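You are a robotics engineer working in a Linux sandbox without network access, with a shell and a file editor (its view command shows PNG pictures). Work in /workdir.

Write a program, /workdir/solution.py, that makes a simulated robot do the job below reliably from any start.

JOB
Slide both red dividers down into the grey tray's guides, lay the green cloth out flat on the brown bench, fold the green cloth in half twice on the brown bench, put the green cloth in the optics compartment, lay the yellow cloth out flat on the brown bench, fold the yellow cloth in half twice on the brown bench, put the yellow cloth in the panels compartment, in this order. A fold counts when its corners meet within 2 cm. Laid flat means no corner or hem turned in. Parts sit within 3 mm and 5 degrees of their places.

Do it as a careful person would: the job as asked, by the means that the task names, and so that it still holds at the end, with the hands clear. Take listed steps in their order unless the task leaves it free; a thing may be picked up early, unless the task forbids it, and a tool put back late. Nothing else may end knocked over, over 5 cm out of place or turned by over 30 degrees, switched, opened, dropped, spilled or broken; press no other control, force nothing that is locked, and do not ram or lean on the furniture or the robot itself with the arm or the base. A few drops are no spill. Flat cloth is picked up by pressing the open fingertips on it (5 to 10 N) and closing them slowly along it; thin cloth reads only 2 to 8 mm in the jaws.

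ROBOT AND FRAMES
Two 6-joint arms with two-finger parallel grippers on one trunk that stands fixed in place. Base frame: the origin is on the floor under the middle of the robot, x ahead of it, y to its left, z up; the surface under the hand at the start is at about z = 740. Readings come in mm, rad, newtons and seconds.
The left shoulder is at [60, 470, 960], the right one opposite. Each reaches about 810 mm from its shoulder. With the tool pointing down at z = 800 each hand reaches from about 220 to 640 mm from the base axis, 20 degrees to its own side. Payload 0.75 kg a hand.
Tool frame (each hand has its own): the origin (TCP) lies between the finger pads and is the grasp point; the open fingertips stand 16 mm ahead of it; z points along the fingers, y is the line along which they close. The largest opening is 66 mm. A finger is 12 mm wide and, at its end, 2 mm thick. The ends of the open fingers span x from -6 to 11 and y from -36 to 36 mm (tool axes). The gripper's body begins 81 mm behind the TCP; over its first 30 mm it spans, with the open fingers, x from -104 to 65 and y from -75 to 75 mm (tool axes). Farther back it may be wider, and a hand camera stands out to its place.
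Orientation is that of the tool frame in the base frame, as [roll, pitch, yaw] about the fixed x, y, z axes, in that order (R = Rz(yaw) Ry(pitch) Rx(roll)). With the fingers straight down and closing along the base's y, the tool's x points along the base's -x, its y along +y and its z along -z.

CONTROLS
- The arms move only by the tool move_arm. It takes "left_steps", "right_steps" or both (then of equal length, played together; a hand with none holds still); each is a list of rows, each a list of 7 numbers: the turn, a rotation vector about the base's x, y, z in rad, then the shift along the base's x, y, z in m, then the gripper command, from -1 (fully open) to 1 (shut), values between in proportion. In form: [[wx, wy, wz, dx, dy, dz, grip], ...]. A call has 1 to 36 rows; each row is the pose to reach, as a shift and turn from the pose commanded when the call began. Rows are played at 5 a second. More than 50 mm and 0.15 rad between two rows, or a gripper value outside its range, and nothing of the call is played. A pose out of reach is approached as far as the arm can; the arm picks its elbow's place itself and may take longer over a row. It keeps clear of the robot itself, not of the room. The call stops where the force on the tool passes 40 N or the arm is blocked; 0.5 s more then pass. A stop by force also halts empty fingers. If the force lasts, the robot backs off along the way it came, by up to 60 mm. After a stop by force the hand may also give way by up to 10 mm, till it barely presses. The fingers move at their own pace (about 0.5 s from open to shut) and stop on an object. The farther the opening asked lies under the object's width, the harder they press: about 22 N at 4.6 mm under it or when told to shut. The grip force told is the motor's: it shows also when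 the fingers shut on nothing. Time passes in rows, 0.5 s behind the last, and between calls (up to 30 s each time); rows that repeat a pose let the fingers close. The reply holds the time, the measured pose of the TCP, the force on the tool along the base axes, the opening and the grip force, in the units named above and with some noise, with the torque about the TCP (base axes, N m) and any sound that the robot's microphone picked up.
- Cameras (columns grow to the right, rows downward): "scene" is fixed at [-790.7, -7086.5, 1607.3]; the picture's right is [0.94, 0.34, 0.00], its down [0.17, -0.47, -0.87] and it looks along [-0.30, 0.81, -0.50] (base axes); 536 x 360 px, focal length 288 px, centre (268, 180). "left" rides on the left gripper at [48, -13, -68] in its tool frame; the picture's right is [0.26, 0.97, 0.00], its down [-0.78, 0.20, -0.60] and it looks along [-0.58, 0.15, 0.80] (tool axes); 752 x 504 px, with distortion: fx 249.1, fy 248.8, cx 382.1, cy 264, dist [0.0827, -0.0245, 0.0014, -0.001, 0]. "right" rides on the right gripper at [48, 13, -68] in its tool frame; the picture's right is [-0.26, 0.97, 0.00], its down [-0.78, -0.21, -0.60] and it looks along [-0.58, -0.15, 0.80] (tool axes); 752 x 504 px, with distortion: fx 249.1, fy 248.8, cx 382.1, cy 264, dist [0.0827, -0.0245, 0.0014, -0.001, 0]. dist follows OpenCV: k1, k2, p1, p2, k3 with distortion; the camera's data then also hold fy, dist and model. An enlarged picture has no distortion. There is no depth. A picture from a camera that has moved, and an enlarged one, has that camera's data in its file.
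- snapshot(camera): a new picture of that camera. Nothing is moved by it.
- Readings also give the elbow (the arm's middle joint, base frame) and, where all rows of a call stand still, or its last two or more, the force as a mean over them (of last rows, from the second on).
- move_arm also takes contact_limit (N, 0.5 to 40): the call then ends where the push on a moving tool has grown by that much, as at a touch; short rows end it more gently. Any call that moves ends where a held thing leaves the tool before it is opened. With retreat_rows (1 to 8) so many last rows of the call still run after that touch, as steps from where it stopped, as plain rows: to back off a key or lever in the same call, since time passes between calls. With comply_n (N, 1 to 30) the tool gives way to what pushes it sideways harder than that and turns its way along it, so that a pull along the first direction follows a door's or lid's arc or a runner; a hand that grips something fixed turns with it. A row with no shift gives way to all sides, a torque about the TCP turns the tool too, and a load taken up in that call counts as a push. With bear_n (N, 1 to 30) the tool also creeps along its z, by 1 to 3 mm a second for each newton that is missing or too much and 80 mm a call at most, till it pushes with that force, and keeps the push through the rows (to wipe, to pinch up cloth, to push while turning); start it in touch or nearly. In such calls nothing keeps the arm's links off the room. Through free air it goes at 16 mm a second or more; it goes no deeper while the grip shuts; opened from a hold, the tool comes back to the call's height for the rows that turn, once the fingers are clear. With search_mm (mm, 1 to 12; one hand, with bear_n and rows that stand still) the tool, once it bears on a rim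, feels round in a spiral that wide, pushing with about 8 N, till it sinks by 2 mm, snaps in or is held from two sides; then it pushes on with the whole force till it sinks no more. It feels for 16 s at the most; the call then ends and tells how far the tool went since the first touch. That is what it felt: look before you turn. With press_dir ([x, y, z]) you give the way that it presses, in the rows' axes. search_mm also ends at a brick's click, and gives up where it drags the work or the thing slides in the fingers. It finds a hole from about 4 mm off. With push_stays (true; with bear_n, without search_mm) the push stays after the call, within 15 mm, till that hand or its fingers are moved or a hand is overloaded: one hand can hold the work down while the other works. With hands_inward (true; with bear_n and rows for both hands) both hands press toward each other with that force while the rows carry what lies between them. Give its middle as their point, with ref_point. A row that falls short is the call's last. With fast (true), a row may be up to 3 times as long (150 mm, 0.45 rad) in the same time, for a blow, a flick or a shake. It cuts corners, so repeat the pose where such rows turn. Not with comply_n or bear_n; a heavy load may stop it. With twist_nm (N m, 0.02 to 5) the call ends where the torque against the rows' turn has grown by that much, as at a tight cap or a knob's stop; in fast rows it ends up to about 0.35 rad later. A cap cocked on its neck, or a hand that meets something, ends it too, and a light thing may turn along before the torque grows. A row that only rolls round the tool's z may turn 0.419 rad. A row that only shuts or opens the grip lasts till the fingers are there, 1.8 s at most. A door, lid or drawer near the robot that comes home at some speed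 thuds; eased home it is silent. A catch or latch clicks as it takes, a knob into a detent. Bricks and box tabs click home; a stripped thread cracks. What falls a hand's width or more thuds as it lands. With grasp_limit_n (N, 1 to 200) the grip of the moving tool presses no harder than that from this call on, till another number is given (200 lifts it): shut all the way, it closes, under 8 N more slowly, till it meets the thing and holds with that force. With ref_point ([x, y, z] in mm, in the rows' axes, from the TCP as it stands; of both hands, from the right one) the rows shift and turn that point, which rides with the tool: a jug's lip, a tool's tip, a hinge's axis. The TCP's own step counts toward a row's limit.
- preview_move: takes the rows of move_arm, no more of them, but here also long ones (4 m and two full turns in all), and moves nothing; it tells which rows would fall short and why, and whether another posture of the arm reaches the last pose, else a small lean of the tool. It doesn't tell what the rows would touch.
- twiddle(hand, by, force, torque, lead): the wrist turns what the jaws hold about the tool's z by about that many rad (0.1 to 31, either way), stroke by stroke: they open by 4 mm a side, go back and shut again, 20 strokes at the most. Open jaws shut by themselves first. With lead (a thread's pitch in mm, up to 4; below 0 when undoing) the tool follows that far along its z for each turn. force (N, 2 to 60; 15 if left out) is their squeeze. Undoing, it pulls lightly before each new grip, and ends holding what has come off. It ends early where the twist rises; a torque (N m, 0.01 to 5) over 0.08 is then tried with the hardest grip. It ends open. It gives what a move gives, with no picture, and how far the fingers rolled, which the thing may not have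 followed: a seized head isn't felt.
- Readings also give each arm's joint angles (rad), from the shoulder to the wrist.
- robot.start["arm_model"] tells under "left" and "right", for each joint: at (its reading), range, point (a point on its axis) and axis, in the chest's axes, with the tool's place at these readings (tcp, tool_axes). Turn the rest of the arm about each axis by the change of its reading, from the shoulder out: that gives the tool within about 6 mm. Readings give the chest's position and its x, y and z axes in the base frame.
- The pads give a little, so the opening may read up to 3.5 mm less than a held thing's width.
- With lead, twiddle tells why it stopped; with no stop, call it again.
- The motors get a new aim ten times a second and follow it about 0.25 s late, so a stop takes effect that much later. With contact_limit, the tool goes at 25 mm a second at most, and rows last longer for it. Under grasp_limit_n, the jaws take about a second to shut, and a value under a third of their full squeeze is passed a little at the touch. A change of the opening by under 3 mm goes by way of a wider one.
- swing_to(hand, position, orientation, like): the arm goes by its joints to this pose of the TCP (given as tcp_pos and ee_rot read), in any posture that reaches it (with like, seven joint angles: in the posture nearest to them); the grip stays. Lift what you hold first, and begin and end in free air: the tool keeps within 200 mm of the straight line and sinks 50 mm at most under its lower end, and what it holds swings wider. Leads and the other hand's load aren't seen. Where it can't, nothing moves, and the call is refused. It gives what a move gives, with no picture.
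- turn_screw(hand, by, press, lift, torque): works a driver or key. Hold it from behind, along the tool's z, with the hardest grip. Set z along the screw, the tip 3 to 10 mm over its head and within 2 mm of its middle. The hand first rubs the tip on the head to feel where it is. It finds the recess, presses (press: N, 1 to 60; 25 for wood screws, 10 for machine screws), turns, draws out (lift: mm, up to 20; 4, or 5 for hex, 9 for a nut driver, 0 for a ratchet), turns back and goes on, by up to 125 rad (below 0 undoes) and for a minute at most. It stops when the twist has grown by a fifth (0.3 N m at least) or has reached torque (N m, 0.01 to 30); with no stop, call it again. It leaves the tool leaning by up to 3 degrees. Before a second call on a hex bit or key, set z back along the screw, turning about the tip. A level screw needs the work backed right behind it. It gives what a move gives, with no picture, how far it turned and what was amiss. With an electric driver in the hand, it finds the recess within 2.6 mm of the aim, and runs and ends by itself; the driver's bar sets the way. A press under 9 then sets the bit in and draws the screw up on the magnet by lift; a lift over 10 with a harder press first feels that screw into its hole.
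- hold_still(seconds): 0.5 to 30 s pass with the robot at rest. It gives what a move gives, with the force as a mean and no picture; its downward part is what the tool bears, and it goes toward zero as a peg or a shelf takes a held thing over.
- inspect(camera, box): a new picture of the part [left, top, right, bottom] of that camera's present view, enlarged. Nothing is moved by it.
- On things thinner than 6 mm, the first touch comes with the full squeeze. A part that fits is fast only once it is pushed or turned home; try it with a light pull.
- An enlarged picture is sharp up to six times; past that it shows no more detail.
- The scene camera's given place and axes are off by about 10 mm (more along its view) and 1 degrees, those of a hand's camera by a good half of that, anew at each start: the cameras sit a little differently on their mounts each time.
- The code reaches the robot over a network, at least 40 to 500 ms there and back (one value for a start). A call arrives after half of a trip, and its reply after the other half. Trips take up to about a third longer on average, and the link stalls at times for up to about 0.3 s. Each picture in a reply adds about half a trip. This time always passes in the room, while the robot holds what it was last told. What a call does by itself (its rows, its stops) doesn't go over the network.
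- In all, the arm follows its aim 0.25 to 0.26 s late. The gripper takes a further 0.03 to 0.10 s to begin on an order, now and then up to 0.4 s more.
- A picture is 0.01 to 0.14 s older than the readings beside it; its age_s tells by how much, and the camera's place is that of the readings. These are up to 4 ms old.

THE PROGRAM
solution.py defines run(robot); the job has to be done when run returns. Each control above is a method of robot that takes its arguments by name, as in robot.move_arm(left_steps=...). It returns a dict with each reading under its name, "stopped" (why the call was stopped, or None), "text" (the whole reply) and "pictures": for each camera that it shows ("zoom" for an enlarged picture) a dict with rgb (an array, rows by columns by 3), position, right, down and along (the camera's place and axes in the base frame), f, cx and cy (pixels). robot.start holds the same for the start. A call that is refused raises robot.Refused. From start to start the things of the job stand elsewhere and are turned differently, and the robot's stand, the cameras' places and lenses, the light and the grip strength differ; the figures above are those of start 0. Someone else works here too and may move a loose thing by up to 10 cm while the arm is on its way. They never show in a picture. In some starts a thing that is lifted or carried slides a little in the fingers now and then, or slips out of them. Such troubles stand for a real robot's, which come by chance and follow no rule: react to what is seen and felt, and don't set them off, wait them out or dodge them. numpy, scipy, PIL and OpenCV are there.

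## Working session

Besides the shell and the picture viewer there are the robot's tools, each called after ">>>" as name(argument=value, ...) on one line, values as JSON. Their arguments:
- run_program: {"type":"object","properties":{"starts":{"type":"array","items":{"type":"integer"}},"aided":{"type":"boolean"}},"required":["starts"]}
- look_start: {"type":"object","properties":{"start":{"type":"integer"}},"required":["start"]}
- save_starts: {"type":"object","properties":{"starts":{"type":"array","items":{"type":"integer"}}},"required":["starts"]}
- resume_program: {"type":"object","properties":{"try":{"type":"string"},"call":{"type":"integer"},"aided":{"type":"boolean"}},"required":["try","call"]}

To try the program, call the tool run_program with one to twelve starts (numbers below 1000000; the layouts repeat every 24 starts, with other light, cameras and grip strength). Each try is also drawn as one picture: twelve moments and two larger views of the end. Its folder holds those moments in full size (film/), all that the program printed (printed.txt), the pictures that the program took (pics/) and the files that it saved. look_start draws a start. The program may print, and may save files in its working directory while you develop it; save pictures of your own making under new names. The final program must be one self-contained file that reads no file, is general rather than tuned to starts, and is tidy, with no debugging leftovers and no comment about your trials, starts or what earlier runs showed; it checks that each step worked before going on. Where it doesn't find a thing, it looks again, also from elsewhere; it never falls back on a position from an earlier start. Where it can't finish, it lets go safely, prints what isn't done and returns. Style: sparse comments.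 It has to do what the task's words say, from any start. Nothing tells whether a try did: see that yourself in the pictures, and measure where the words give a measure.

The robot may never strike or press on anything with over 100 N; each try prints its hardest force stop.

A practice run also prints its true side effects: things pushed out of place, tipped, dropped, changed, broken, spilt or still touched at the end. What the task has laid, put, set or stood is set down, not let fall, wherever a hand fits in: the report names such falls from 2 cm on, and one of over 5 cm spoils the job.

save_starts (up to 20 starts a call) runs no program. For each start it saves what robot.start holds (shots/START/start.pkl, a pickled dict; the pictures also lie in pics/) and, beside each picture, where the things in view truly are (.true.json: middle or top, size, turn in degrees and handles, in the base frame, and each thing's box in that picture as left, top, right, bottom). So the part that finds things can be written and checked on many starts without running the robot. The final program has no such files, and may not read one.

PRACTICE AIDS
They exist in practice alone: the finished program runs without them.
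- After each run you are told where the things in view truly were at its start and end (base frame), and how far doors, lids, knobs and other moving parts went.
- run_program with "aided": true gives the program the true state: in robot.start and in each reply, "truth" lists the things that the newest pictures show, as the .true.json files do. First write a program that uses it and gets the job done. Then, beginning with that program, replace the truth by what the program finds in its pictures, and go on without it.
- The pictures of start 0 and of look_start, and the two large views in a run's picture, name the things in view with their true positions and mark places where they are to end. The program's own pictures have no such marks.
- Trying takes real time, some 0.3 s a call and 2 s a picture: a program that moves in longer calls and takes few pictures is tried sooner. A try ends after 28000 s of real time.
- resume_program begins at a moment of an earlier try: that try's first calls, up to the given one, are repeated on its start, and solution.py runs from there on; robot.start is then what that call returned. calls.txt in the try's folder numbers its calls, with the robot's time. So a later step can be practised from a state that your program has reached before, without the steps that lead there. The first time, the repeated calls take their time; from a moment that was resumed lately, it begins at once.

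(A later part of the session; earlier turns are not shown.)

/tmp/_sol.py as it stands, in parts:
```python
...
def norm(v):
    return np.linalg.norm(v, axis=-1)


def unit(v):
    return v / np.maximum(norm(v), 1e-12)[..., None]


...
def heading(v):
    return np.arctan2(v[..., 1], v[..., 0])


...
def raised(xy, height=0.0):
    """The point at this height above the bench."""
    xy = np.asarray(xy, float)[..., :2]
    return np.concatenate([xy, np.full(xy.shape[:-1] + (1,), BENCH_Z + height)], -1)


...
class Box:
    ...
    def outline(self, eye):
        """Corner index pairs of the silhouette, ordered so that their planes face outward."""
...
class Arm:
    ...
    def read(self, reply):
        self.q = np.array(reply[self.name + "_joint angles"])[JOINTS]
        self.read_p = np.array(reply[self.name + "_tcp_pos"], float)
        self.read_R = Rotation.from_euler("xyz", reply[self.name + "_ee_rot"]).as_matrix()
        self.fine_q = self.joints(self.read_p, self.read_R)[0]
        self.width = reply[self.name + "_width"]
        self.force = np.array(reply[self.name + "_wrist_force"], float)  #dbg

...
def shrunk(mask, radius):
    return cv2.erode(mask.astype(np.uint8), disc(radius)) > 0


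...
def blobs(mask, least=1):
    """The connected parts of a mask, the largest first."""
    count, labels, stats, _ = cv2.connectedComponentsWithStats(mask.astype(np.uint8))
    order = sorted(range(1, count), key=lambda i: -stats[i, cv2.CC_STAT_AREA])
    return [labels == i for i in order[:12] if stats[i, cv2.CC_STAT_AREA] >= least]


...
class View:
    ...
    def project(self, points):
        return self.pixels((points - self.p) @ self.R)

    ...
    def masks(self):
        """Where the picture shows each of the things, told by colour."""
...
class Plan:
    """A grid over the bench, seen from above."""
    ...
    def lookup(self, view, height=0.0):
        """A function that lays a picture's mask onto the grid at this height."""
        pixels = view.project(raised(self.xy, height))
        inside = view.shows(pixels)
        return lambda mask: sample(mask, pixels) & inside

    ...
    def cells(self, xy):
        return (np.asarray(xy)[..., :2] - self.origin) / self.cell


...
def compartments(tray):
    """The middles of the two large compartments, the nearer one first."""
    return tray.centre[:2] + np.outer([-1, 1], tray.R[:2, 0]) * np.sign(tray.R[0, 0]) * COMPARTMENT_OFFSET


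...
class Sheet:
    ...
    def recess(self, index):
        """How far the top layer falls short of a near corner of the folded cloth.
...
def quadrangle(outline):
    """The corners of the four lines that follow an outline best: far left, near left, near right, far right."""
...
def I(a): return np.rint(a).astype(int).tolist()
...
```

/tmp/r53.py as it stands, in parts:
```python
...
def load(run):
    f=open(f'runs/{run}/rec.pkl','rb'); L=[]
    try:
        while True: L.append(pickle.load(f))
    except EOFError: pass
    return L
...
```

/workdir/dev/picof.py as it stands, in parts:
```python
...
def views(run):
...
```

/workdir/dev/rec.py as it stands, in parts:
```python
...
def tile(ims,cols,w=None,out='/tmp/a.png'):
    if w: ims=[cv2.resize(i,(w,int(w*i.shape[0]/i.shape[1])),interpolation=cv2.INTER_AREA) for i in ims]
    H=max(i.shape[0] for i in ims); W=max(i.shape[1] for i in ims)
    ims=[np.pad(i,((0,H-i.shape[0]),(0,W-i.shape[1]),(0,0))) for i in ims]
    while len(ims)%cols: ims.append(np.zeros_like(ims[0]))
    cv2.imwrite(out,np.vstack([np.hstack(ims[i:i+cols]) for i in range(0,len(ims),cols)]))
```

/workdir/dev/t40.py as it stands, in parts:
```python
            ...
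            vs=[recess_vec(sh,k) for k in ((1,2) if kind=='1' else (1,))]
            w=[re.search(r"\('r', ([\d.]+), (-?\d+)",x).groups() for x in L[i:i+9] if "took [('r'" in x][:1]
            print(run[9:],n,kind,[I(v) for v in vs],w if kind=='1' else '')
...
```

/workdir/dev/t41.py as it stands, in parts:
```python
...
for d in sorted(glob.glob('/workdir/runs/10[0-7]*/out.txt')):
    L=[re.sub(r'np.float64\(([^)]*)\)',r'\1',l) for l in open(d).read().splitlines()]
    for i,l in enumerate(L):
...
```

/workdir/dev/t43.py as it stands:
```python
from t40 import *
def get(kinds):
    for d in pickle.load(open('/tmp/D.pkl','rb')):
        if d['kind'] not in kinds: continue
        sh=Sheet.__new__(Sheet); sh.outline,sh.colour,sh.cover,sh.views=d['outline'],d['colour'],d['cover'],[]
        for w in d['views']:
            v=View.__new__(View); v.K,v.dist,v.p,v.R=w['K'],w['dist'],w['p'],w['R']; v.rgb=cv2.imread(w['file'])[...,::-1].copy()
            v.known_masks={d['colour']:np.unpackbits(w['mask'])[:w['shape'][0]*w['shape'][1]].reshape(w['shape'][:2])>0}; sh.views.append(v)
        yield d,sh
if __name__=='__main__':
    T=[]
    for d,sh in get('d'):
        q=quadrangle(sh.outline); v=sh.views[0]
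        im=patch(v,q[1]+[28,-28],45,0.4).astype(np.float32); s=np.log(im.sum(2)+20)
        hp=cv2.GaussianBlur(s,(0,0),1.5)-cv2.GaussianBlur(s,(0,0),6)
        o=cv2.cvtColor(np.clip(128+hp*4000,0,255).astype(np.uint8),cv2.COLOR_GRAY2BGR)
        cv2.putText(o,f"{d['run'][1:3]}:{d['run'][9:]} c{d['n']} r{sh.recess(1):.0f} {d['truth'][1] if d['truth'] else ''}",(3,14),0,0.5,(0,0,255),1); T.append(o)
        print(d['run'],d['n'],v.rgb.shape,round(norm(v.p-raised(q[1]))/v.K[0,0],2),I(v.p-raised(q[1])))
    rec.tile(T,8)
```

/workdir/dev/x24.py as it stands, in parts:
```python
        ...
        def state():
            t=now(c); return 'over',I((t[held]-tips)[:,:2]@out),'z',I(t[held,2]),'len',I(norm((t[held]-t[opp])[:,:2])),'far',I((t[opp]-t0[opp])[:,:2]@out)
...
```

View /tmp/a.png

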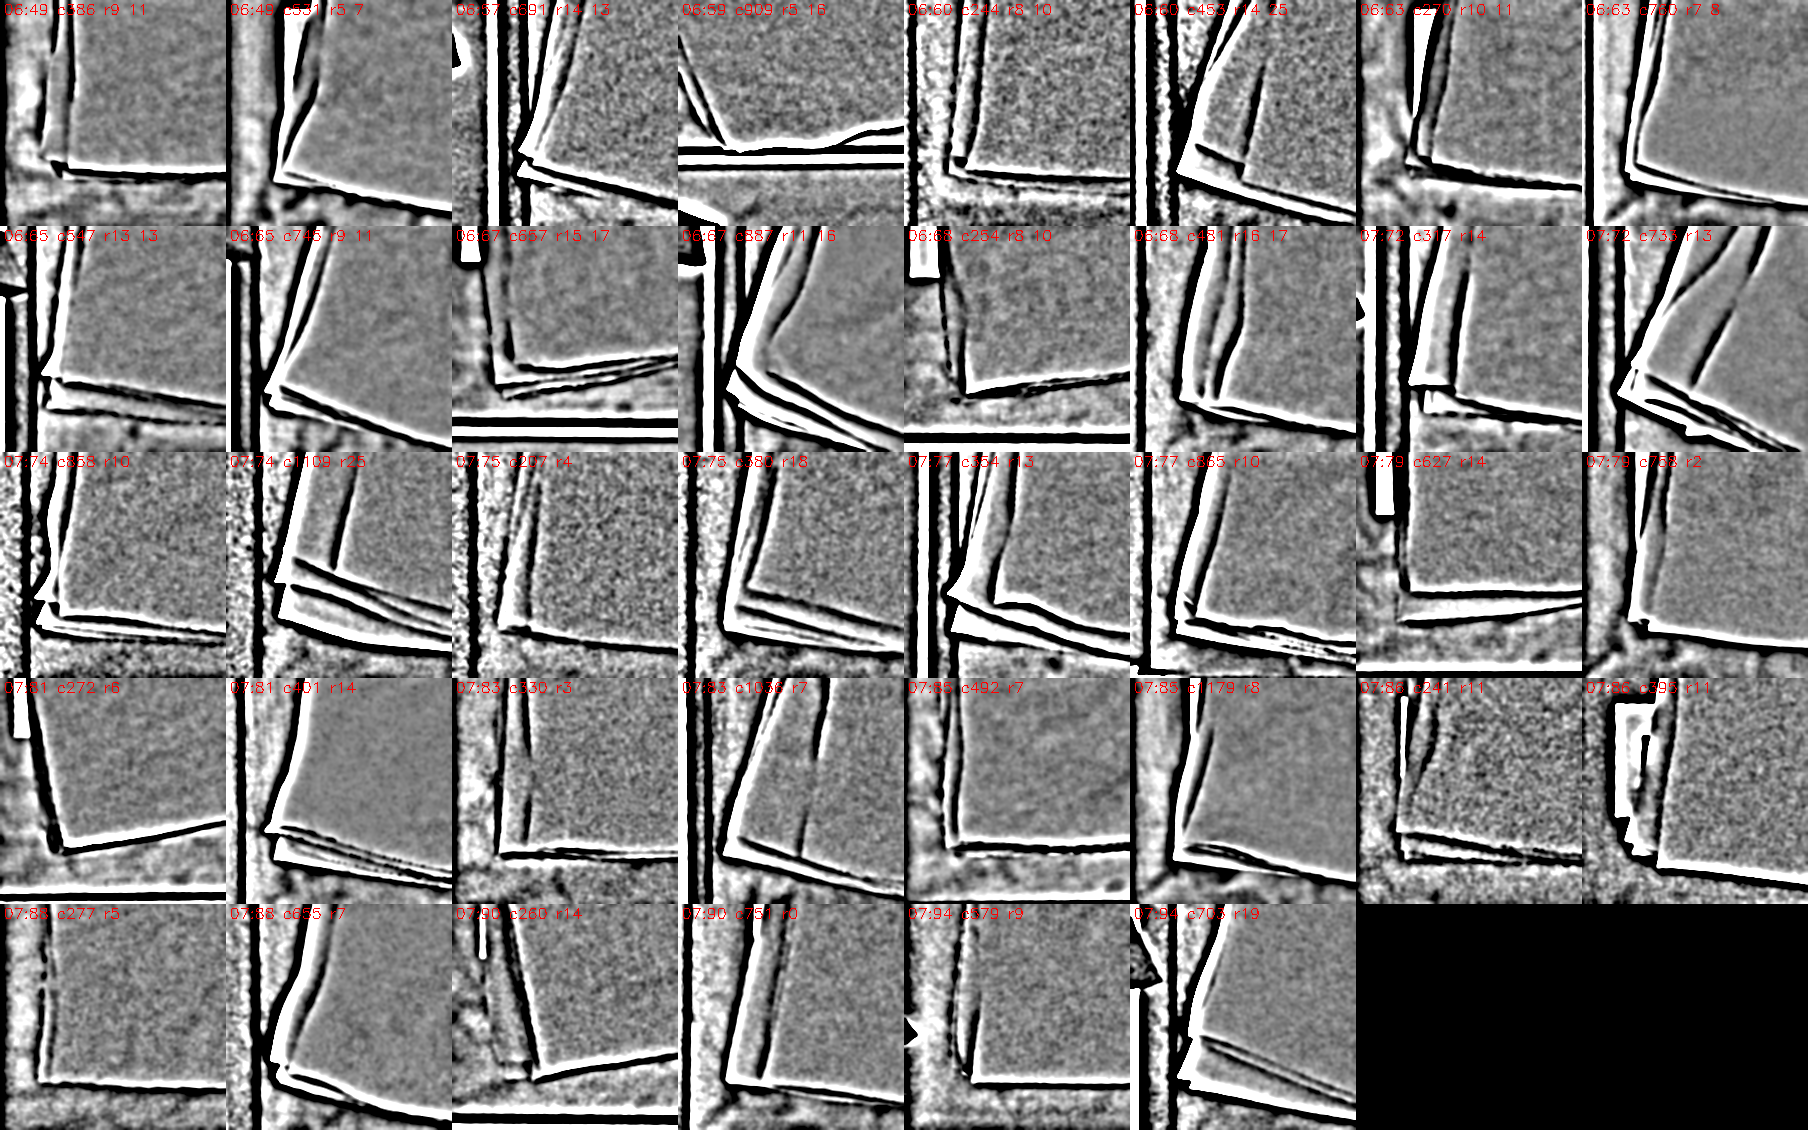

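```bash
cd /workdir/dev; cat > t44.py <<'E'
from t43 import *
def recess2(self,index,height,dbg=None,K=5.5,floor=0.006,L=48,half=0.62):
    corners, view = quadrangle(self.outline), self.views[index - 1]
    sides = unit(corners[index] - corners[[index - 1, index + 1]])
    outward = unit(sides.sum(0))
    plan = Plan(corners[index] - 45 * outward, 60, 0.6)
    pixels = view.project(raised(plan.xy, height)).astype(np.float32)
    shade = cv2.remap(np.log(view.rgb.sum(2, dtype=np.float32) + 20), pixels[..., 0], pixels[..., 1], cv2.INTER_CUBIC)
    dark = cv2.GaussianBlur(shade, (0, 0), 4) - cv2.GaussianBlur(shade, (0, 0), 1.6)
    cloth = plan.lookup(view, height)(view.masks()[self.colour])
    noise = np.median(np.abs(dark[cloth]))
    lines = sum(blobs(cloth & (dark > max(floor, K * noise)), 25), ~cloth)
    offsets = Plan((0, 0), L, plan.cell).xy
    wedge = (norm(offsets) <= L) & (-offsets @ outward >= np.cos(half) * norm(offsets))
    free = cv2.filter2D((lines>0).astype(np.float32), -1, wedge.astype(np.float32), borderType=cv2.BORDER_REPLICATE) < 3
    if not free.any(): return 99, np.zeros(2)
    top = plan.xy[free][np.argmax(plan.xy[free] @ outward)]
    tip = self.outline[np.argmax(self.outline @ outward)]
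    rim = self.outline[norm(self.outline - tip) < 20]
    off = np.maximum((rim - top) @ sides.T, 0); k=norm(off).argmax()
    if dbg is not None:
        o=cv2.cvtColor(np.clip(128-dark*5000,0,255).astype(np.uint8),cv2.COLOR_GRAY2BGR); o[(lines>0)&cloth]=(255,0,0); o[~cloth]//=2
        cv2.circle(o,tuple(int(x) for x in plan.cells(top)),3,(0,0,255),-1); cv2.circle(o,tuple(int(x) for x in plan.cells(rim[k])),3,(0,255,0),-1)
        dbg.append(np.ascontiguousarray(np.rot90(o[::-1],1)))
    return norm(off[k]), off[k]
TRUE={(72,317):23,(74,858):12,(75,207):15,(75,380):19,(77,354):18,(77,865):15,(79,627):17,(79,758):10,(81,272):8,(81,401):11,(83,1036):32,(85,492):8,(85,1179):8,(86,241):10,(86,395):17,(88,277):8,(88,655):9,(90,260):19,(90,751):19,(94,703):21}
if __name__=='__main__':
    T=[]; kind=sys.argv[1]
    for d,sh in get(kind):
        r,v=recess2(sh,1,float(sys.argv[2]),T); t=d['truth'][1] if d['truth'] else TRUE.get((int(d['run'][9:]),d['n']),'')
        cv2.putText(T[-1],f"{d['run'][9:]} c{d['n']} o{sh.recess(1):.0f} n{r:.0f} t{t}",(3,14),0,0.5,(0,255,255),1)
    rec.tile(T,9)
E
python t44.py d 13
```

```text
(no output)
```

View /tmp/a.png

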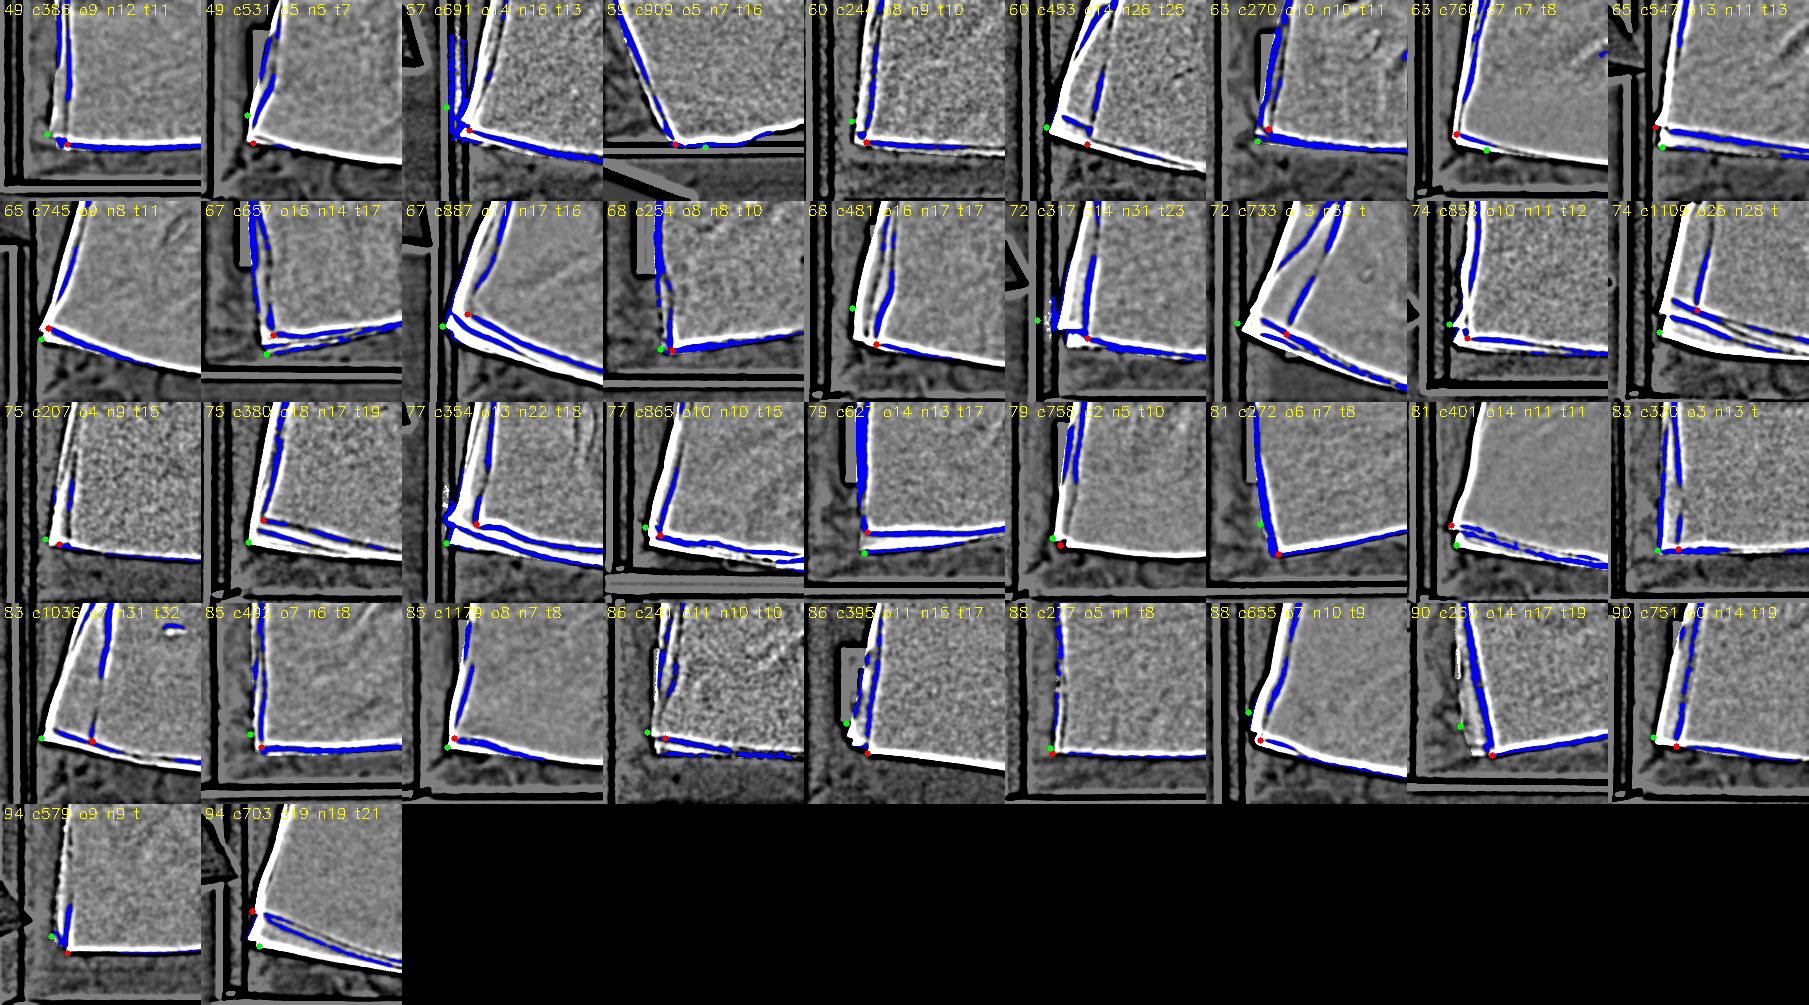

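```bash
cd /workdir/dev; cat > t45.py <<'E'
from t43 import *
from t44 import TRUE
def recess3(self,index,height,dbg=None,K=5.0,floor=0.006,L=48,half=0.62):
    corners, view = quadrangle(self.outline), self.views[index - 1]
    sides = unit(corners[index] - corners[[index - 1, index + 1]])
    outward = unit(sides.sum(0))
    plan = Plan(corners[index] - 45 * outward, 60, 0.6)
    pixels = view.project(raised(plan.xy, height)).astype(np.float32)
    shade = cv2.remap(np.log(view.rgb.sum(2, dtype=np.float32) + 20), pixels[..., 0], pixels[..., 1], cv2.INTER_CUBIC)
    cloth = plan.lookup(view, height)(view.masks()[self.colour])
    inner = shrunk(cloth, 3)
    wide, fine = (cv2.GaussianBlur(shade * inner, (0, 0), s) / (cv2.GaussianBlur(np.float32(inner), (0, 0), s) + 1e-6) for s in (4, 1.6))
    dark = (wide - fine) * inner
    lines = sum(blobs(dark > max(floor, K * np.median(np.abs(dark[inner]))), 25), ~cloth)
    offsets = Plan((0, 0), L, plan.cell).xy
    wedge = (norm(offsets) <= L) & (-offsets @ outward >= np.cos(half) * norm(offsets))
    free = cv2.filter2D((lines>0).astype(np.float32), -1, wedge.astype(np.float32), borderType=cv2.BORDER_REPLICATE) < 3
    if not free.any(): return 99, np.zeros(2)
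    top = plan.xy[free][np.argmax(plan.xy[free] @ outward)]
    tip = self.outline[np.argmax(self.outline @ outward)]
    rim = self.outline[norm(self.outline - tip) < 20]
    off = np.maximum((rim - top) @ sides.T, 0); k=norm(off).argmax()
    if dbg is not None:
        o=cv2.cvtColor(np.clip(128-dark*5000,0,255).astype(np.uint8),cv2.COLOR_GRAY2BGR); o[(lines>0)&cloth]=(255,0,0); o[~cloth]//=2
        cv2.circle(o,tuple(int(x) for x in plan.cells(top)),3,(0,0,255),-1); cv2.circle(o,tuple(int(x) for x in plan.cells(rim[k])),3,(0,255,0),-1)
        dbg.append(np.ascontiguousarray(np.rot90(o[::-1],1)))
    return norm(off[k]), off[k]
if __name__=='__main__':
    from t44 import recess2
    T=[]; kind=sys.argv[1]; E=[]
    for d,sh in get(kind):
        r,v=recess3(sh,1,float(sys.argv[2]),T); t=d['truth'][1] if d['truth'] else TRUE.get((int(d['run'][9:]),d['n']),'')
        r2=recess2(sh,1,float(sys.argv[2]))[0]
        cv2.putText(T[-1],f"{d['run'][9:]} c{d['n']} o{sh.recess(1):.0f} {r2:.0f} n{r:.0f} t{t}",(3,14),0,0.45,(0,255,255),1)
        if t: E.append((t,round(r2),round(r),round(sh.recess(1))))
    print(sorted(E)); E=np.array(E); e=np.clip(E[:,1:]-E[:,:1],-10,10); print(e.mean(0),e.std(0))
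    rec.tile(T,10,190)
E
python t45.py d 13; python t45.py 2 9
```

```text
[(7, 5, 7, 5), (8, 1, 6, 5), (8, 6, 6, 7), (8, 7, 7, 6), (8, 7, 7, 7), (8, 7, 7, 8), (9, 10, 11, 7), (10, 5, 6, 2), (10, 8, 8, 8), (10, 9, 9, 8), (10, 10, 10, 11), (11, 8, 9, 9), (11, 10, 11, 10), (11, 11, 12, 14), (11, 12, 12, 9), (12, 11, 11, 10), (13, 11, 12, 13), (13, 16, 16, 14), (15, 9, 15, 4), (15, 10, 10, 10), (16, 7, 8, 5), (16, 17, 17, 11), (17, 13, 13, 14), (17, 14, 14, 15), (17, 15, 15, 11), (17, 17, 16, 16), (18, 22, 23, 13), (19, 14, 15, 0), (19, 17, 17, 14), (19, 17, 17, 18), (21, 19, 20, 19), (23, 31, 31, 14), (25, 26, 26, 14), (32, 31, 31, 7)]
[-1.5  -0.85 -3.5 ] [3.12 2.79 3.59]
[(6, 7, 8, 7), (6, 8, 8, 8), (8, 3, 4, 0), (9, 6, 5, 8), (9, 6, 5, 8), (10, 8, 9, 8), (10, 9, 9, 13), (11, 7, 7, 11), (11, 8, 8, 13), (11, 10, 13, 14), (11, 11, 11, 12), (11, 19, 15, 14), (12, 9, 9, 9), (13, 16, 16, 10), (13, 17, 17, 11), (14, 10, 10, 13), (15, 18, 18, 21), (16, 18, 17, 20), (17, 9, 9, 11), (17, 23, 22, 23), (18, 18, 19, 18), (21, 30, 28, 27), (22, 14, 14, 13), (22, 15, 15, 13), (23, 20, 20, 23), (24, 13, 13, 13), (30, 13, 13, 19), (44, 47, 49, 31)]
[-1.21 -1.25 -1.36] [4.92 4.65 5.  ]
```

View /tmp/a.png

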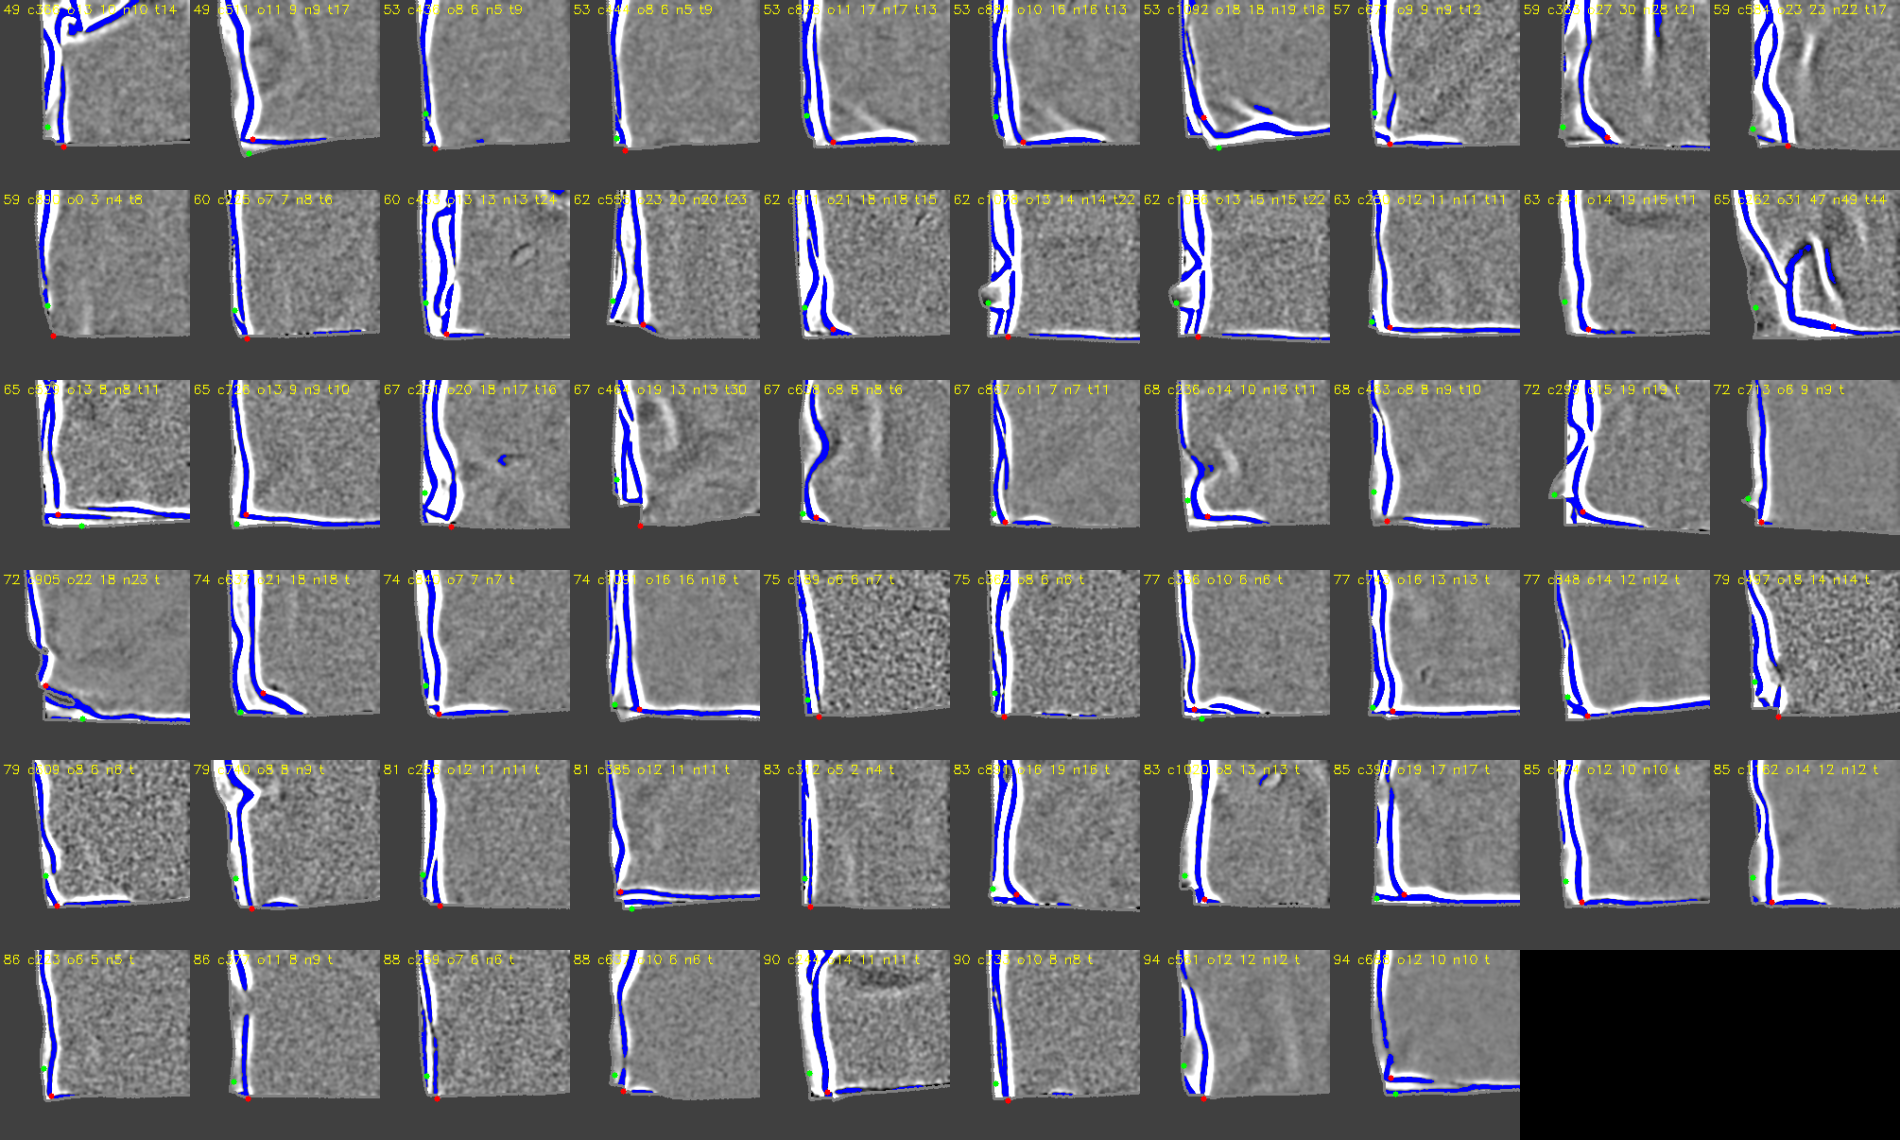

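```bash
cd /workdir/dev; cat > t46.py <<'E'
from t45 import *
T=[]; E=[]
for d,sh in get('1'):
    m=re.search(r'L(\[.*?\]) R(\[.*?\])',d['line']); o=[]
    for k in (1,2):
        r,v=recess3(sh,k,4,T); old=sh.recess(k); t=eval(m.group(k)) if m else ''
        cv2.putText(T[-1],f"{d['run'][9:]} c{d['n']} o{old:.0f} n{r:.0f} {t}".replace(', ',','),(3,14),0,0.42,(0,255,255),1)
        if m: E.append((round(norm(np.array(t[:2]))),round(r),round(old),k,t))
        if max(r,old)<9: T.pop()
        o.append((round(old),round(r),I(v)))
    if not m: print(d['run'][9:],d['n'],str(o).replace(' ',''),end=' | ')
print(); print(str(sorted(E)[40:]).replace(' ','')); print(str(sorted(E,key=lambda e:-e[1])[:30]).replace(' ',''))
rec.tile(T,11,175)
E
python t46.py
```

```text
72 231 [(1,1,[0,1]),(14,9,[8,5])] | 72 282 [(5,4,[0,4]),(3,2,[2,0])] | 72 460 [(2,2,[2,0]),(11,8,[6,5])] | 72 474 [(2,2,[2,0]),(13,17,[16,5])] | 72 629 [(1,3,[3,0]),(12,11,[11,0])] | 72 698 [(8,7,[0,7]),(0,0,[0,0])] | 72 890 [(3,2,[2,0]),(0,0,[0,0])] | 74 216 [(6,7,[7,0]),(6,6,[6,0])] | 74 228 [(6,5,[5,0]),(11,19,[19,0])] | 74 368 [(15,16,[16,0]),(2,2,[2,0])] | 74 472 [(0,2,[0,2]),(1,4,[4,0])] | 74 620 [(4,2,[0,2]),(0,1,[1,0])] | 74 824 [(1,5,[5,0]),(11,10,[9,4])] | 74 1075 [(3,5,[5,0]),(2,2,[0,2])] | 75 172 [(4,3,[0,3]),(1,2,[0,2])] | 75 345 [(5,6,[0,6]),(2,0,[0,0])] | 77 321 [(1,4,[0,4]),(1,1,[0,1])] | 77 485 [(1,3,[0,3]),(3,6,[0,6])] | 77 655 [(14,13,[0,13]),(1,5,[0,5])] | 77 729 [(9,9,[0,9]),(1,0,[0,0])] | 77 832 [(7,7,[7,0]),(11,9,[9,0])] | 79 198 [(2,2,[2,0]),(10,8,[8,0])] | 79 361 [(2,4,[0,4]),(8,6,[6,0])] | 79 373 [(3,3,[0,3]),(4,5,[5,0])] | 79 483 [(3,1,[1,0]),(1,1,[1,0])] | 79 594 [(3,5,[5,0]),(11,11,[11,0])] | 79 725 [(1,0,[0,0]),(5,2,[2,0])] | 81 240 [(5,4,[0,4]),(9,10,[10,0])] | 81 370 [(6,6,[6,0]),(10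,8,[8,0])] | 83 297 [(5,4,[4,0]),(3,1,[1,0])] | 83 439 [(2,0,[0,0]),(13,12,[0,12])] | 83 588 [(8,7,[0,7]),(7,6,[0,6])] | 83 600 [(9,8,[0,8]),(13,11,[0,11])] | 83 660 [(7,4,[4,0]),(14,11,[11,0])] | 83 733 [(10,9,[9,0]),(13,12,[12,0])] | 83 820 [(10,9,[9,0]),(15,16,[16,0])] | 83 875 [(9,9,[0,9]),(8,4,[0,4])] | 83 1005 [(4,5,[0,5]),(4,3,[0,3])] | 85 204 [(17,14,[0,14]),(5,4,[0,4])] | 85 375 [(10,6,[6,0]),(1,0,[0,0])] | 85 459 [(1,2,[2,0]),(8,7,[7,0])] | 85 581 [(0,0,[0,0]),(0,2,[2,0])] | 85 701 [(1,5,[0,5]),(0,1,[0,1])] | 85 934 [(3,3,[0,3]),(0,5,[0,5])] | 85 946 [(4,3,[0,3]),(4,5,[0,5])] | 85 1078 [(3,2,[0,2]),(4,3,[3,0])] | 85 1147 [(2,3,[0,3]),(10,7,[6,3])] | 86 208 [(3,4,[4,0]),(6,5,[5,0])] | 86 362 [(5,4,[0,4]),(2,0,[0,0])] | 88 165 [(4,3,[0,3]),(7,6,[0,6])] | 88 188 [(2,2,[0,2]),(33,35,[35,0])] | 88 244 [(1,2,[0,2]),(3,1,[0,1])] | 88 522 [(1,2,[2,0]),(11,13,[13,0])] | 88 621 [(1,2,[0,2]),(8,6,[0,6])] | 90 230 [(3,3,[3,0]),(11,9,[9,0])] | 90 473 [(1,0,[0,0]),(18,12,[12,0])] | 90 718 [(2,3,[3,0]),(11,9,[9,2])] | 94 447 [(4,7,[0,7]),(0,0,[0,0])] | 94 459 [(5,7,[7,0]),(14,9,[9,0])] | 94 532 [(3,4,[4,0]),(9,6,[0,6])] | 94 544 [(4,2,[2,0]),(8,6,[0,6])] | 94 673 [(2,1,[0,1]),(10,8,[8,0])] | 
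[(5,6,6,2,[0,5,7]),(5,7,5,1,[-1,-5,1]),(6,0,0,2,[-6,1,1]),(6,3,0,2,[-6,-2,2]),(6,4,5,2,[0,6,1]),(6,8,8,2,[4,4,3]),(7,2,0,1,[2,-7,0]),(7,2,0,1,[2,7,5]),(7,2,0,2,[4,-6,1]),(7,4,0,1,[3,6,11]),(7,4,5,2,[2,-7,0]),(7,6,8,2,[6,4,2]),(7,7,6,2,[-1,7,9]),(7,8,8,2,[4,6,1]),(7,9,8,1,[6,-4,0]),(7,11,10,1,[4,-6,11]),(7,14,9,1,[1,-7,12]),(8,1,0,2,[-2,-8,3]),(8,5,6,1,[-1,-8,1]),(8,5,6,2,[3,7,1]),(8,6,8,2,[1,8,1]),(9,6,8,2,[5,7,1]),(9,7,8,1,[-5,-8,0]),(10,10,12,2,[-2,10,10]),(10,11,10,2,[3,-10,0]),(11,4,1,1,[-10,-5,0]),(11,5,1,1,[-1,-11,1]),(11,6,9,1,[-7,-8,3]),(11,11,11,2,[-3,11,9]),(12,7,11,2,[10,-6,0]),(12,16,14,2,[4,11,15]),(14,0,2,2,[2,-14,0]),(14,14,14,1,[1,-14,3]),(16,8,0,2,[15,-6,2]),(16,11,13,1,[-8,-14,0]),(16,14,15,2,[-12,11,5]),(18,3,1,2,[17,-7,0]),(27,19,18,2,[-19,-19,1]),(28,16,16,2,[-17,-22,0]),(30,5,5,2,[26,-15,0]),(33,29,32,2,[-31,11,8]),(42,4,1,1,[-38,-18,0]),(69,0,2,1,[-41,-55,10]),(77,7,2,2,[59,-50,7])]
[(33,29,32,2,[-31,11,8]),(27,19,18,2,[-19,-19,1]),(4,17,4,2,[4,-1,0]),(12,16,14,2,[4,11,15]),(28,16,16,2,[-17,-22,0]),(14,14,14,1,[1,-14,3]),(7,14,9,1,[1,-7,12]),(16,14,15,2,[-12,11,5]),(11,11,11,2,[-3,11,9]),(7,11,10,1,[4,-6,11]),(16,11,13,1,[-8,-14,0]),(10,11,10,2,[3,-10,0]),(10,10,12,2,[-2,10,10]),(4,9,7,2,[3,3,15]),(7,9,8,1,[6,-4,0]),(4,9,8,1,[2,-3,1]),(6,8,8,2,[4,4,3]),(16,8,0,2,[15,-6,2]),(7,8,8,2,[4,6,1]),(4,8,3,2,[0,-4,1]),(12,7,11,2,[10,-6,0]),(5,7,5,1,[-1,-5,1]),(9,7,8,1,[-5,-8,0]),(77,7,2,2,[59,-50,7]),(7,7,6,2,[-1,7,9]),(2,7,5,2,[2,0,4]),(11,6,9,1,[-7,-8,3]),(4,6,5,1,[4,-2,11]),(5,6,5,1,[1,-5,11]),(7,6,8,2,[6,4,2])]
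```

View /tmp/a.png

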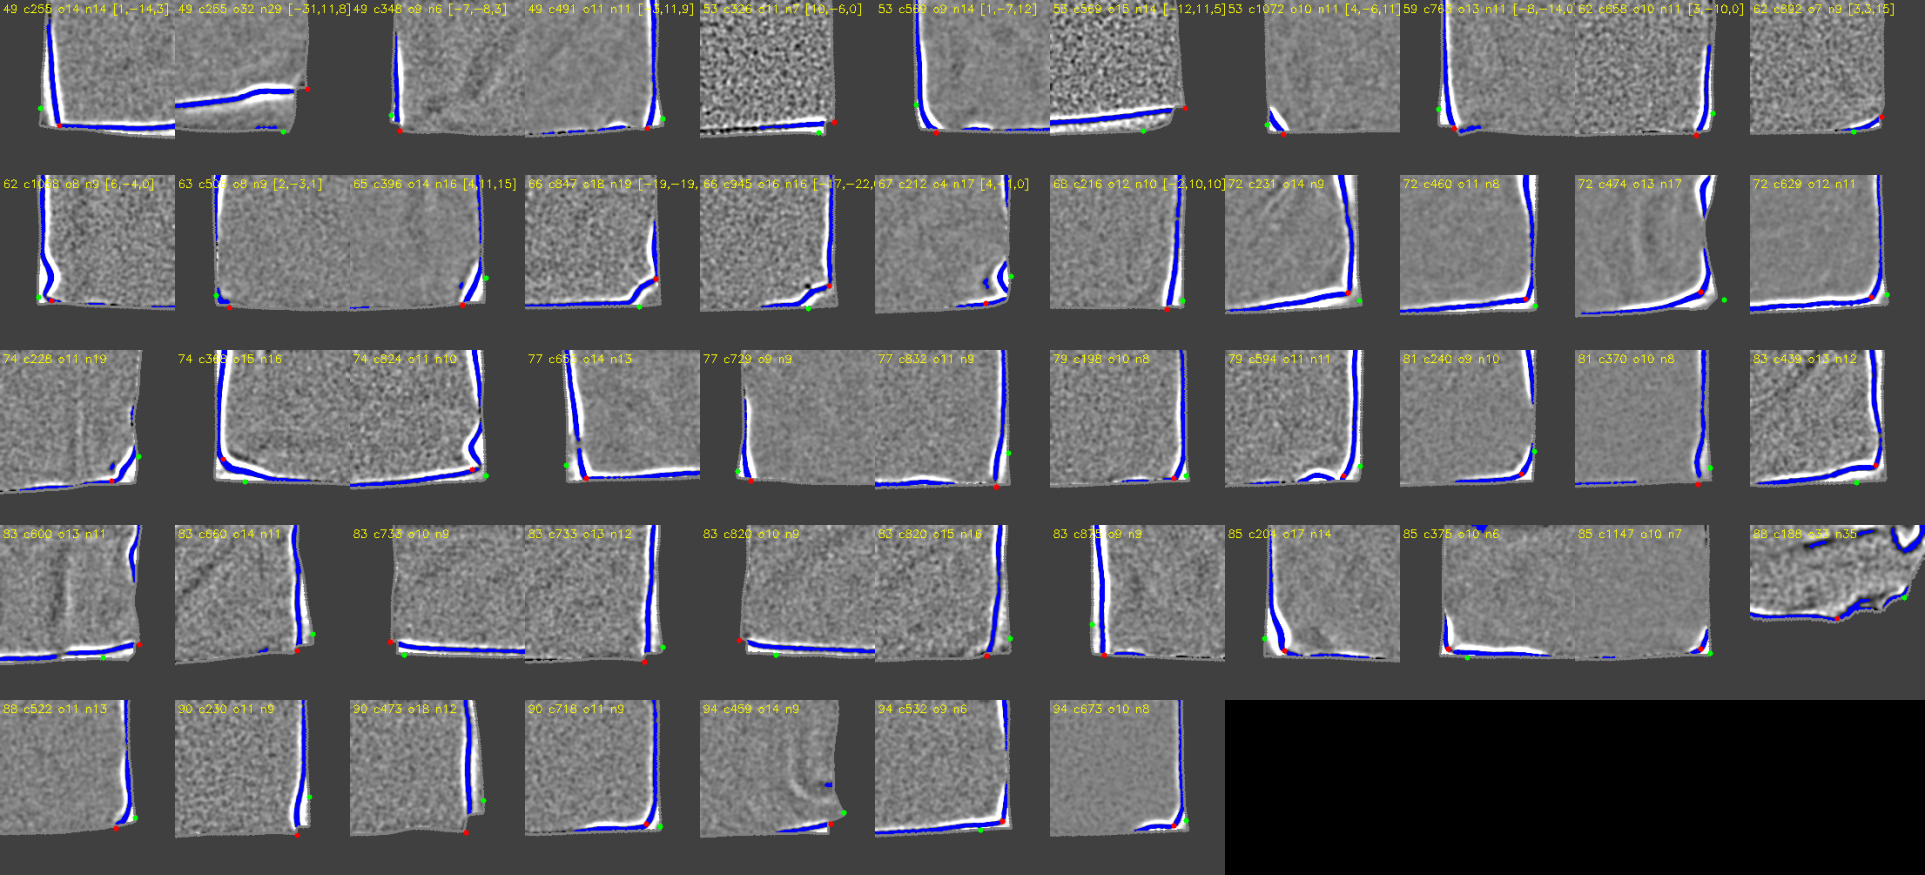

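```bash
cd /workdir/dev; cat > t47.py <<'E'
from t45 import *
last=None; R=[]
for d,sh in get('2d'):
    if d['kind']=='2': last=recess3(sh,1,9),quadrangle(sh.outline); continue
    tray=Box(*pickle.load(open(f"/workdir/runs/{d['run']}/state.pkl",'rb'))[1][1]); c=sh.outline.mean(0); C=compartments(tray); k=norm(C-c).argmin()
    r,v=recess3(sh,1,13); q=quadrangle(sh.outline); ax=tray.R[:2,:2]*np.sign(np.diag(tray.R)[:2])
    L=open(f"/workdir/runs/{d['run']}/out.txt").read().splitlines(); i=next(i for i,l in enumerate(L) if l==d['line']); tk=next(l for l in L[i::-1] if "took [('r'" in l)
    R.append((k,d['run'][9:],d['n'],'F2',I(last[0][1]),'tray',I(v),'yaw',round(np.degrees(heading(ax[:,0]))),'from',I(last[1][3]),'to',I(C[k]),'q',I((q-C[k])@ax),re.search(r"\('r', (.*?), 0",tk.replace('np.float64','')).group(1)))
for r in sorted(R): print(*[str(x).replace(' ','') for x in r])
E
python t47.py
```

```text
0 49 386 F2 [0,10] tray [0,12] yaw 0 from [402,-36] to [366,-412] q [[74,63],[-68,73],[-63,-64],[61,-61]] 2.0,138
0 57 691 F2 [0,9] tray [0,16] yaw 1 from [424,-27] to [414,-355] q [[88,61],[-40,105],[-61,-39],[62,-58]] 2.3,-57
0 59 909 F2 [0,4] tray [0,8] yaw 0 from [426,-26] to [369,-510] q [[45,86],[-102,36],[-57,-96],[69,-55]] 1.8,107
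0 60 244 F2 [0,8] tray [0,9] yaw 0 from [427,-44] to [369,-308] q [[83,61],[-53,79],[-60,-56],[70,-62]] 2.1,124
0 63 270 F2 [0,11] tray [2,11] yaw 0 from [404,-32] to [367,-410] q [[80,40],[-47,72],[-51,-65],[75,-71]] 4.1,138
0 65 547 F2 [8,0] tray [12,0] yaw 0 from [427,-46] to [366,-307] q [[87,64],[-50,89],[-61,-44],[65,-59]] 2.4,124
0 67 657 F2 [0,8] tray [11,8] yaw 0 from [432,-32] to [415,-363] q [[59,63],[-82,52],[-46,-82],[67,-54]] 12.5,119
0 68 254 F2 [0,13] tray [0,8] yaw 0 from [417,-36] to [366,-311] q [[56,54],[-77,51],[-51,-84],[67,-65]] 2.0,123
0 72 317 F2 [0,19] tray [0,31] yaw 0 from [433,-47] to [414,-260] q [[82,60],[-56,95],[-70,-49],[58,-59]] 1.8,116
0 74 858 F2 [0,7] tray [0,11] yaw 0 from [432,-63] to [376,-211] q [[75,73],[-65,86],[-70,-49],[63,-55]] 1.6,-40
0 75 207 F2 [0,7] tray [0,15] yaw 0 from [419,-40] to [362,-313] q [[91,59],[-43,83],[-52,-54],[72,-55]] 2.1,125
0 77 354 F2 [6,0] tray [15,17] yaw 0 from [445,-44] to [421,-360] q [[84,67],[-49,96],[-67,-43],[62,-56]] 2.0,108
0 79 627 F2 [0,6] tray [13,4] yaw 0 from [412,-39] to [359,-413] q [[77,58],[-70,56],[-46,-78],[79,-55]] 2.2,140
0 81 272 F2 [0,11] tray [0,7] yaw 0 from [436,-45] to [414,-355] q [[61,62],[-72,55],[-45,-79],[74,-56]] 4.0,119
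0 83 330 F2 [0,4] tray [1,13] yaw 0 from [412,-49] to [370,-508] q [[71,62],[-62,68],[-59,-67],[64,-66]] 2.0,135
0 85 492 F2 [0,10] tray [0,6] yaw 1 from [401,-45] to [366,-305] q [[65,68],[-70,67],[-62,-67],[65,-60]] 2.0,138
0 86 241 F2 [0,5] tray [0,10] yaw 0 from [439,-35] to [421,-360] q [[93,58],[-44,66],[-48,-69],[81,-77]] 1.8,108
0 88 277 F2 [0,6] tray [0,6] yaw 0 from [441,-40] to [422,-256] q [[76,68],[-62,72],[-64,-61],[67,-67]] 2.2,109
0 90 260 F2 [0,11] tray [0,17] yaw 0 from [421,-48] to [369,-312] q [[62,68],[-77,60],[-52,-78],[70,-58]] 2.2,139
0 94 579 F2 [0,12] tray [0,9] yaw 0 from [409,-44] to [369,-210] q [[74,56],[-59,73],[-54,-65],[67,-57]] 2.2,138
1 49 531 F2 [8,4] tray [0,7] yaw 0 from [400,-27] to [590,-412] q [[81,37],[-48,72],[-67,-61],[57,-76]] 1.8,142
1 60 453 F2 [0,13] tray [0,26] yaw 0 from [422,-44] to [593,-307] q [[91,48],[-37,93],[-68,-51],[49,-69]] 2.1,135
1 63 760 F2 [0,15] tray [7,0] yaw 0 from [405,-41] to [591,-410] q [[83,57],[-56,78],[-73,-55],[49,-72]] 2.0,137
1 65 745 F2 [6,7] tray [8,3] yaw 0 from [409,-42] to [590,-306] q [[87,49],[-41,86],[-69,-46],[50,-70]] 2.4,136
1 67 887 F2 [0,7] tray [11,13] yaw 0 from [438,-24] to [639,-365] q [[95,56],[-35,101],[-72,-31],[59,-68]] 1.7,106
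1 68 481 F2 [0,9] tray [0,16] yaw 0 from [401,-45] to [590,-311] q [[76,48],[-53,79],[-70,-54],[52,-69]] 2.0,135
1 72 733 F2 [0,9] tray [4,31] yaw 0 from [436,-48] to [638,-259] q [[113,43],[-14,90],[-61,-52],[71,-80]] 2.0,117
1 74 1109 F2 [0,16] tray [18,22] yaw 0 from [419,-44] to [600,-212] q [[71,60],[-51,89],[-62,-56],[55,-65]] 2.9,135
1 75 380 F2 [0,6] tray [15,8] yaw 0 from [413,-51] to [586,-314] q [[75,53],[-57,80],[-67,-53],[47,-69]] 2.8,136
1 77 865 F2 [0,12] tray [7,7] yaw 0 from [450,-43] to [645,-361] q [[65,52],[-68,82],[-88,-48],[35,-78]] 8.6,-8
1 79 758 F2 [0,9] tray [0,6] yaw 0 from [399,-37] to [583,-413] q [[80,47],[-55,70],[-61,-65],[54,-74]] 2.2,142
1 81 401 F2 [11,0] tray [12,0] yaw 0 from [432,-47] to [638,-353] q [[86,49],[-50,81],[-69,-51],[52,-74]] 8.2,124
1 83 1036 F2 [0,13] tray [7,30] yaw 0 from [418,-45] to [594,-506] q [[91,44],[-39,85],[-66,-61],[52,-73]] 2.0,133
1 85 1179 F2 [0,12] tray [6,4] yaw 1 from [404,-48] to [590,-303] q [[74,49],[-58,73],[-73,-59],[50,-76]] 2.3,136
1 86 395 F2 [0,9] tray [0,15] yaw 0 from [453,-45] to [645,-361] q [[95,32],[-42,61],[-61,-74],[62,-90]] 1.8,106
1 88 655 F2 [0,6] tray [0,11] yaw 0 from [439,-50] to [646,-254] q [[96,52],[-41,88],[-70,-46],[56,-72]] 10.8,121
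1 90 751 F2 [0,8] tray [0,15] yaw 0 from [407,-44] to [593,-313] q [[74,43],[-57,77],[-69,-60],[52,-72]] 2.1,137
1 94 703 F2 [10,0] tray [20,0] yaw 0 from [437,-54] to [593,-211] q [[84,49],[-53,92],[-76,-40],[53,-72]] 2.2,122
```

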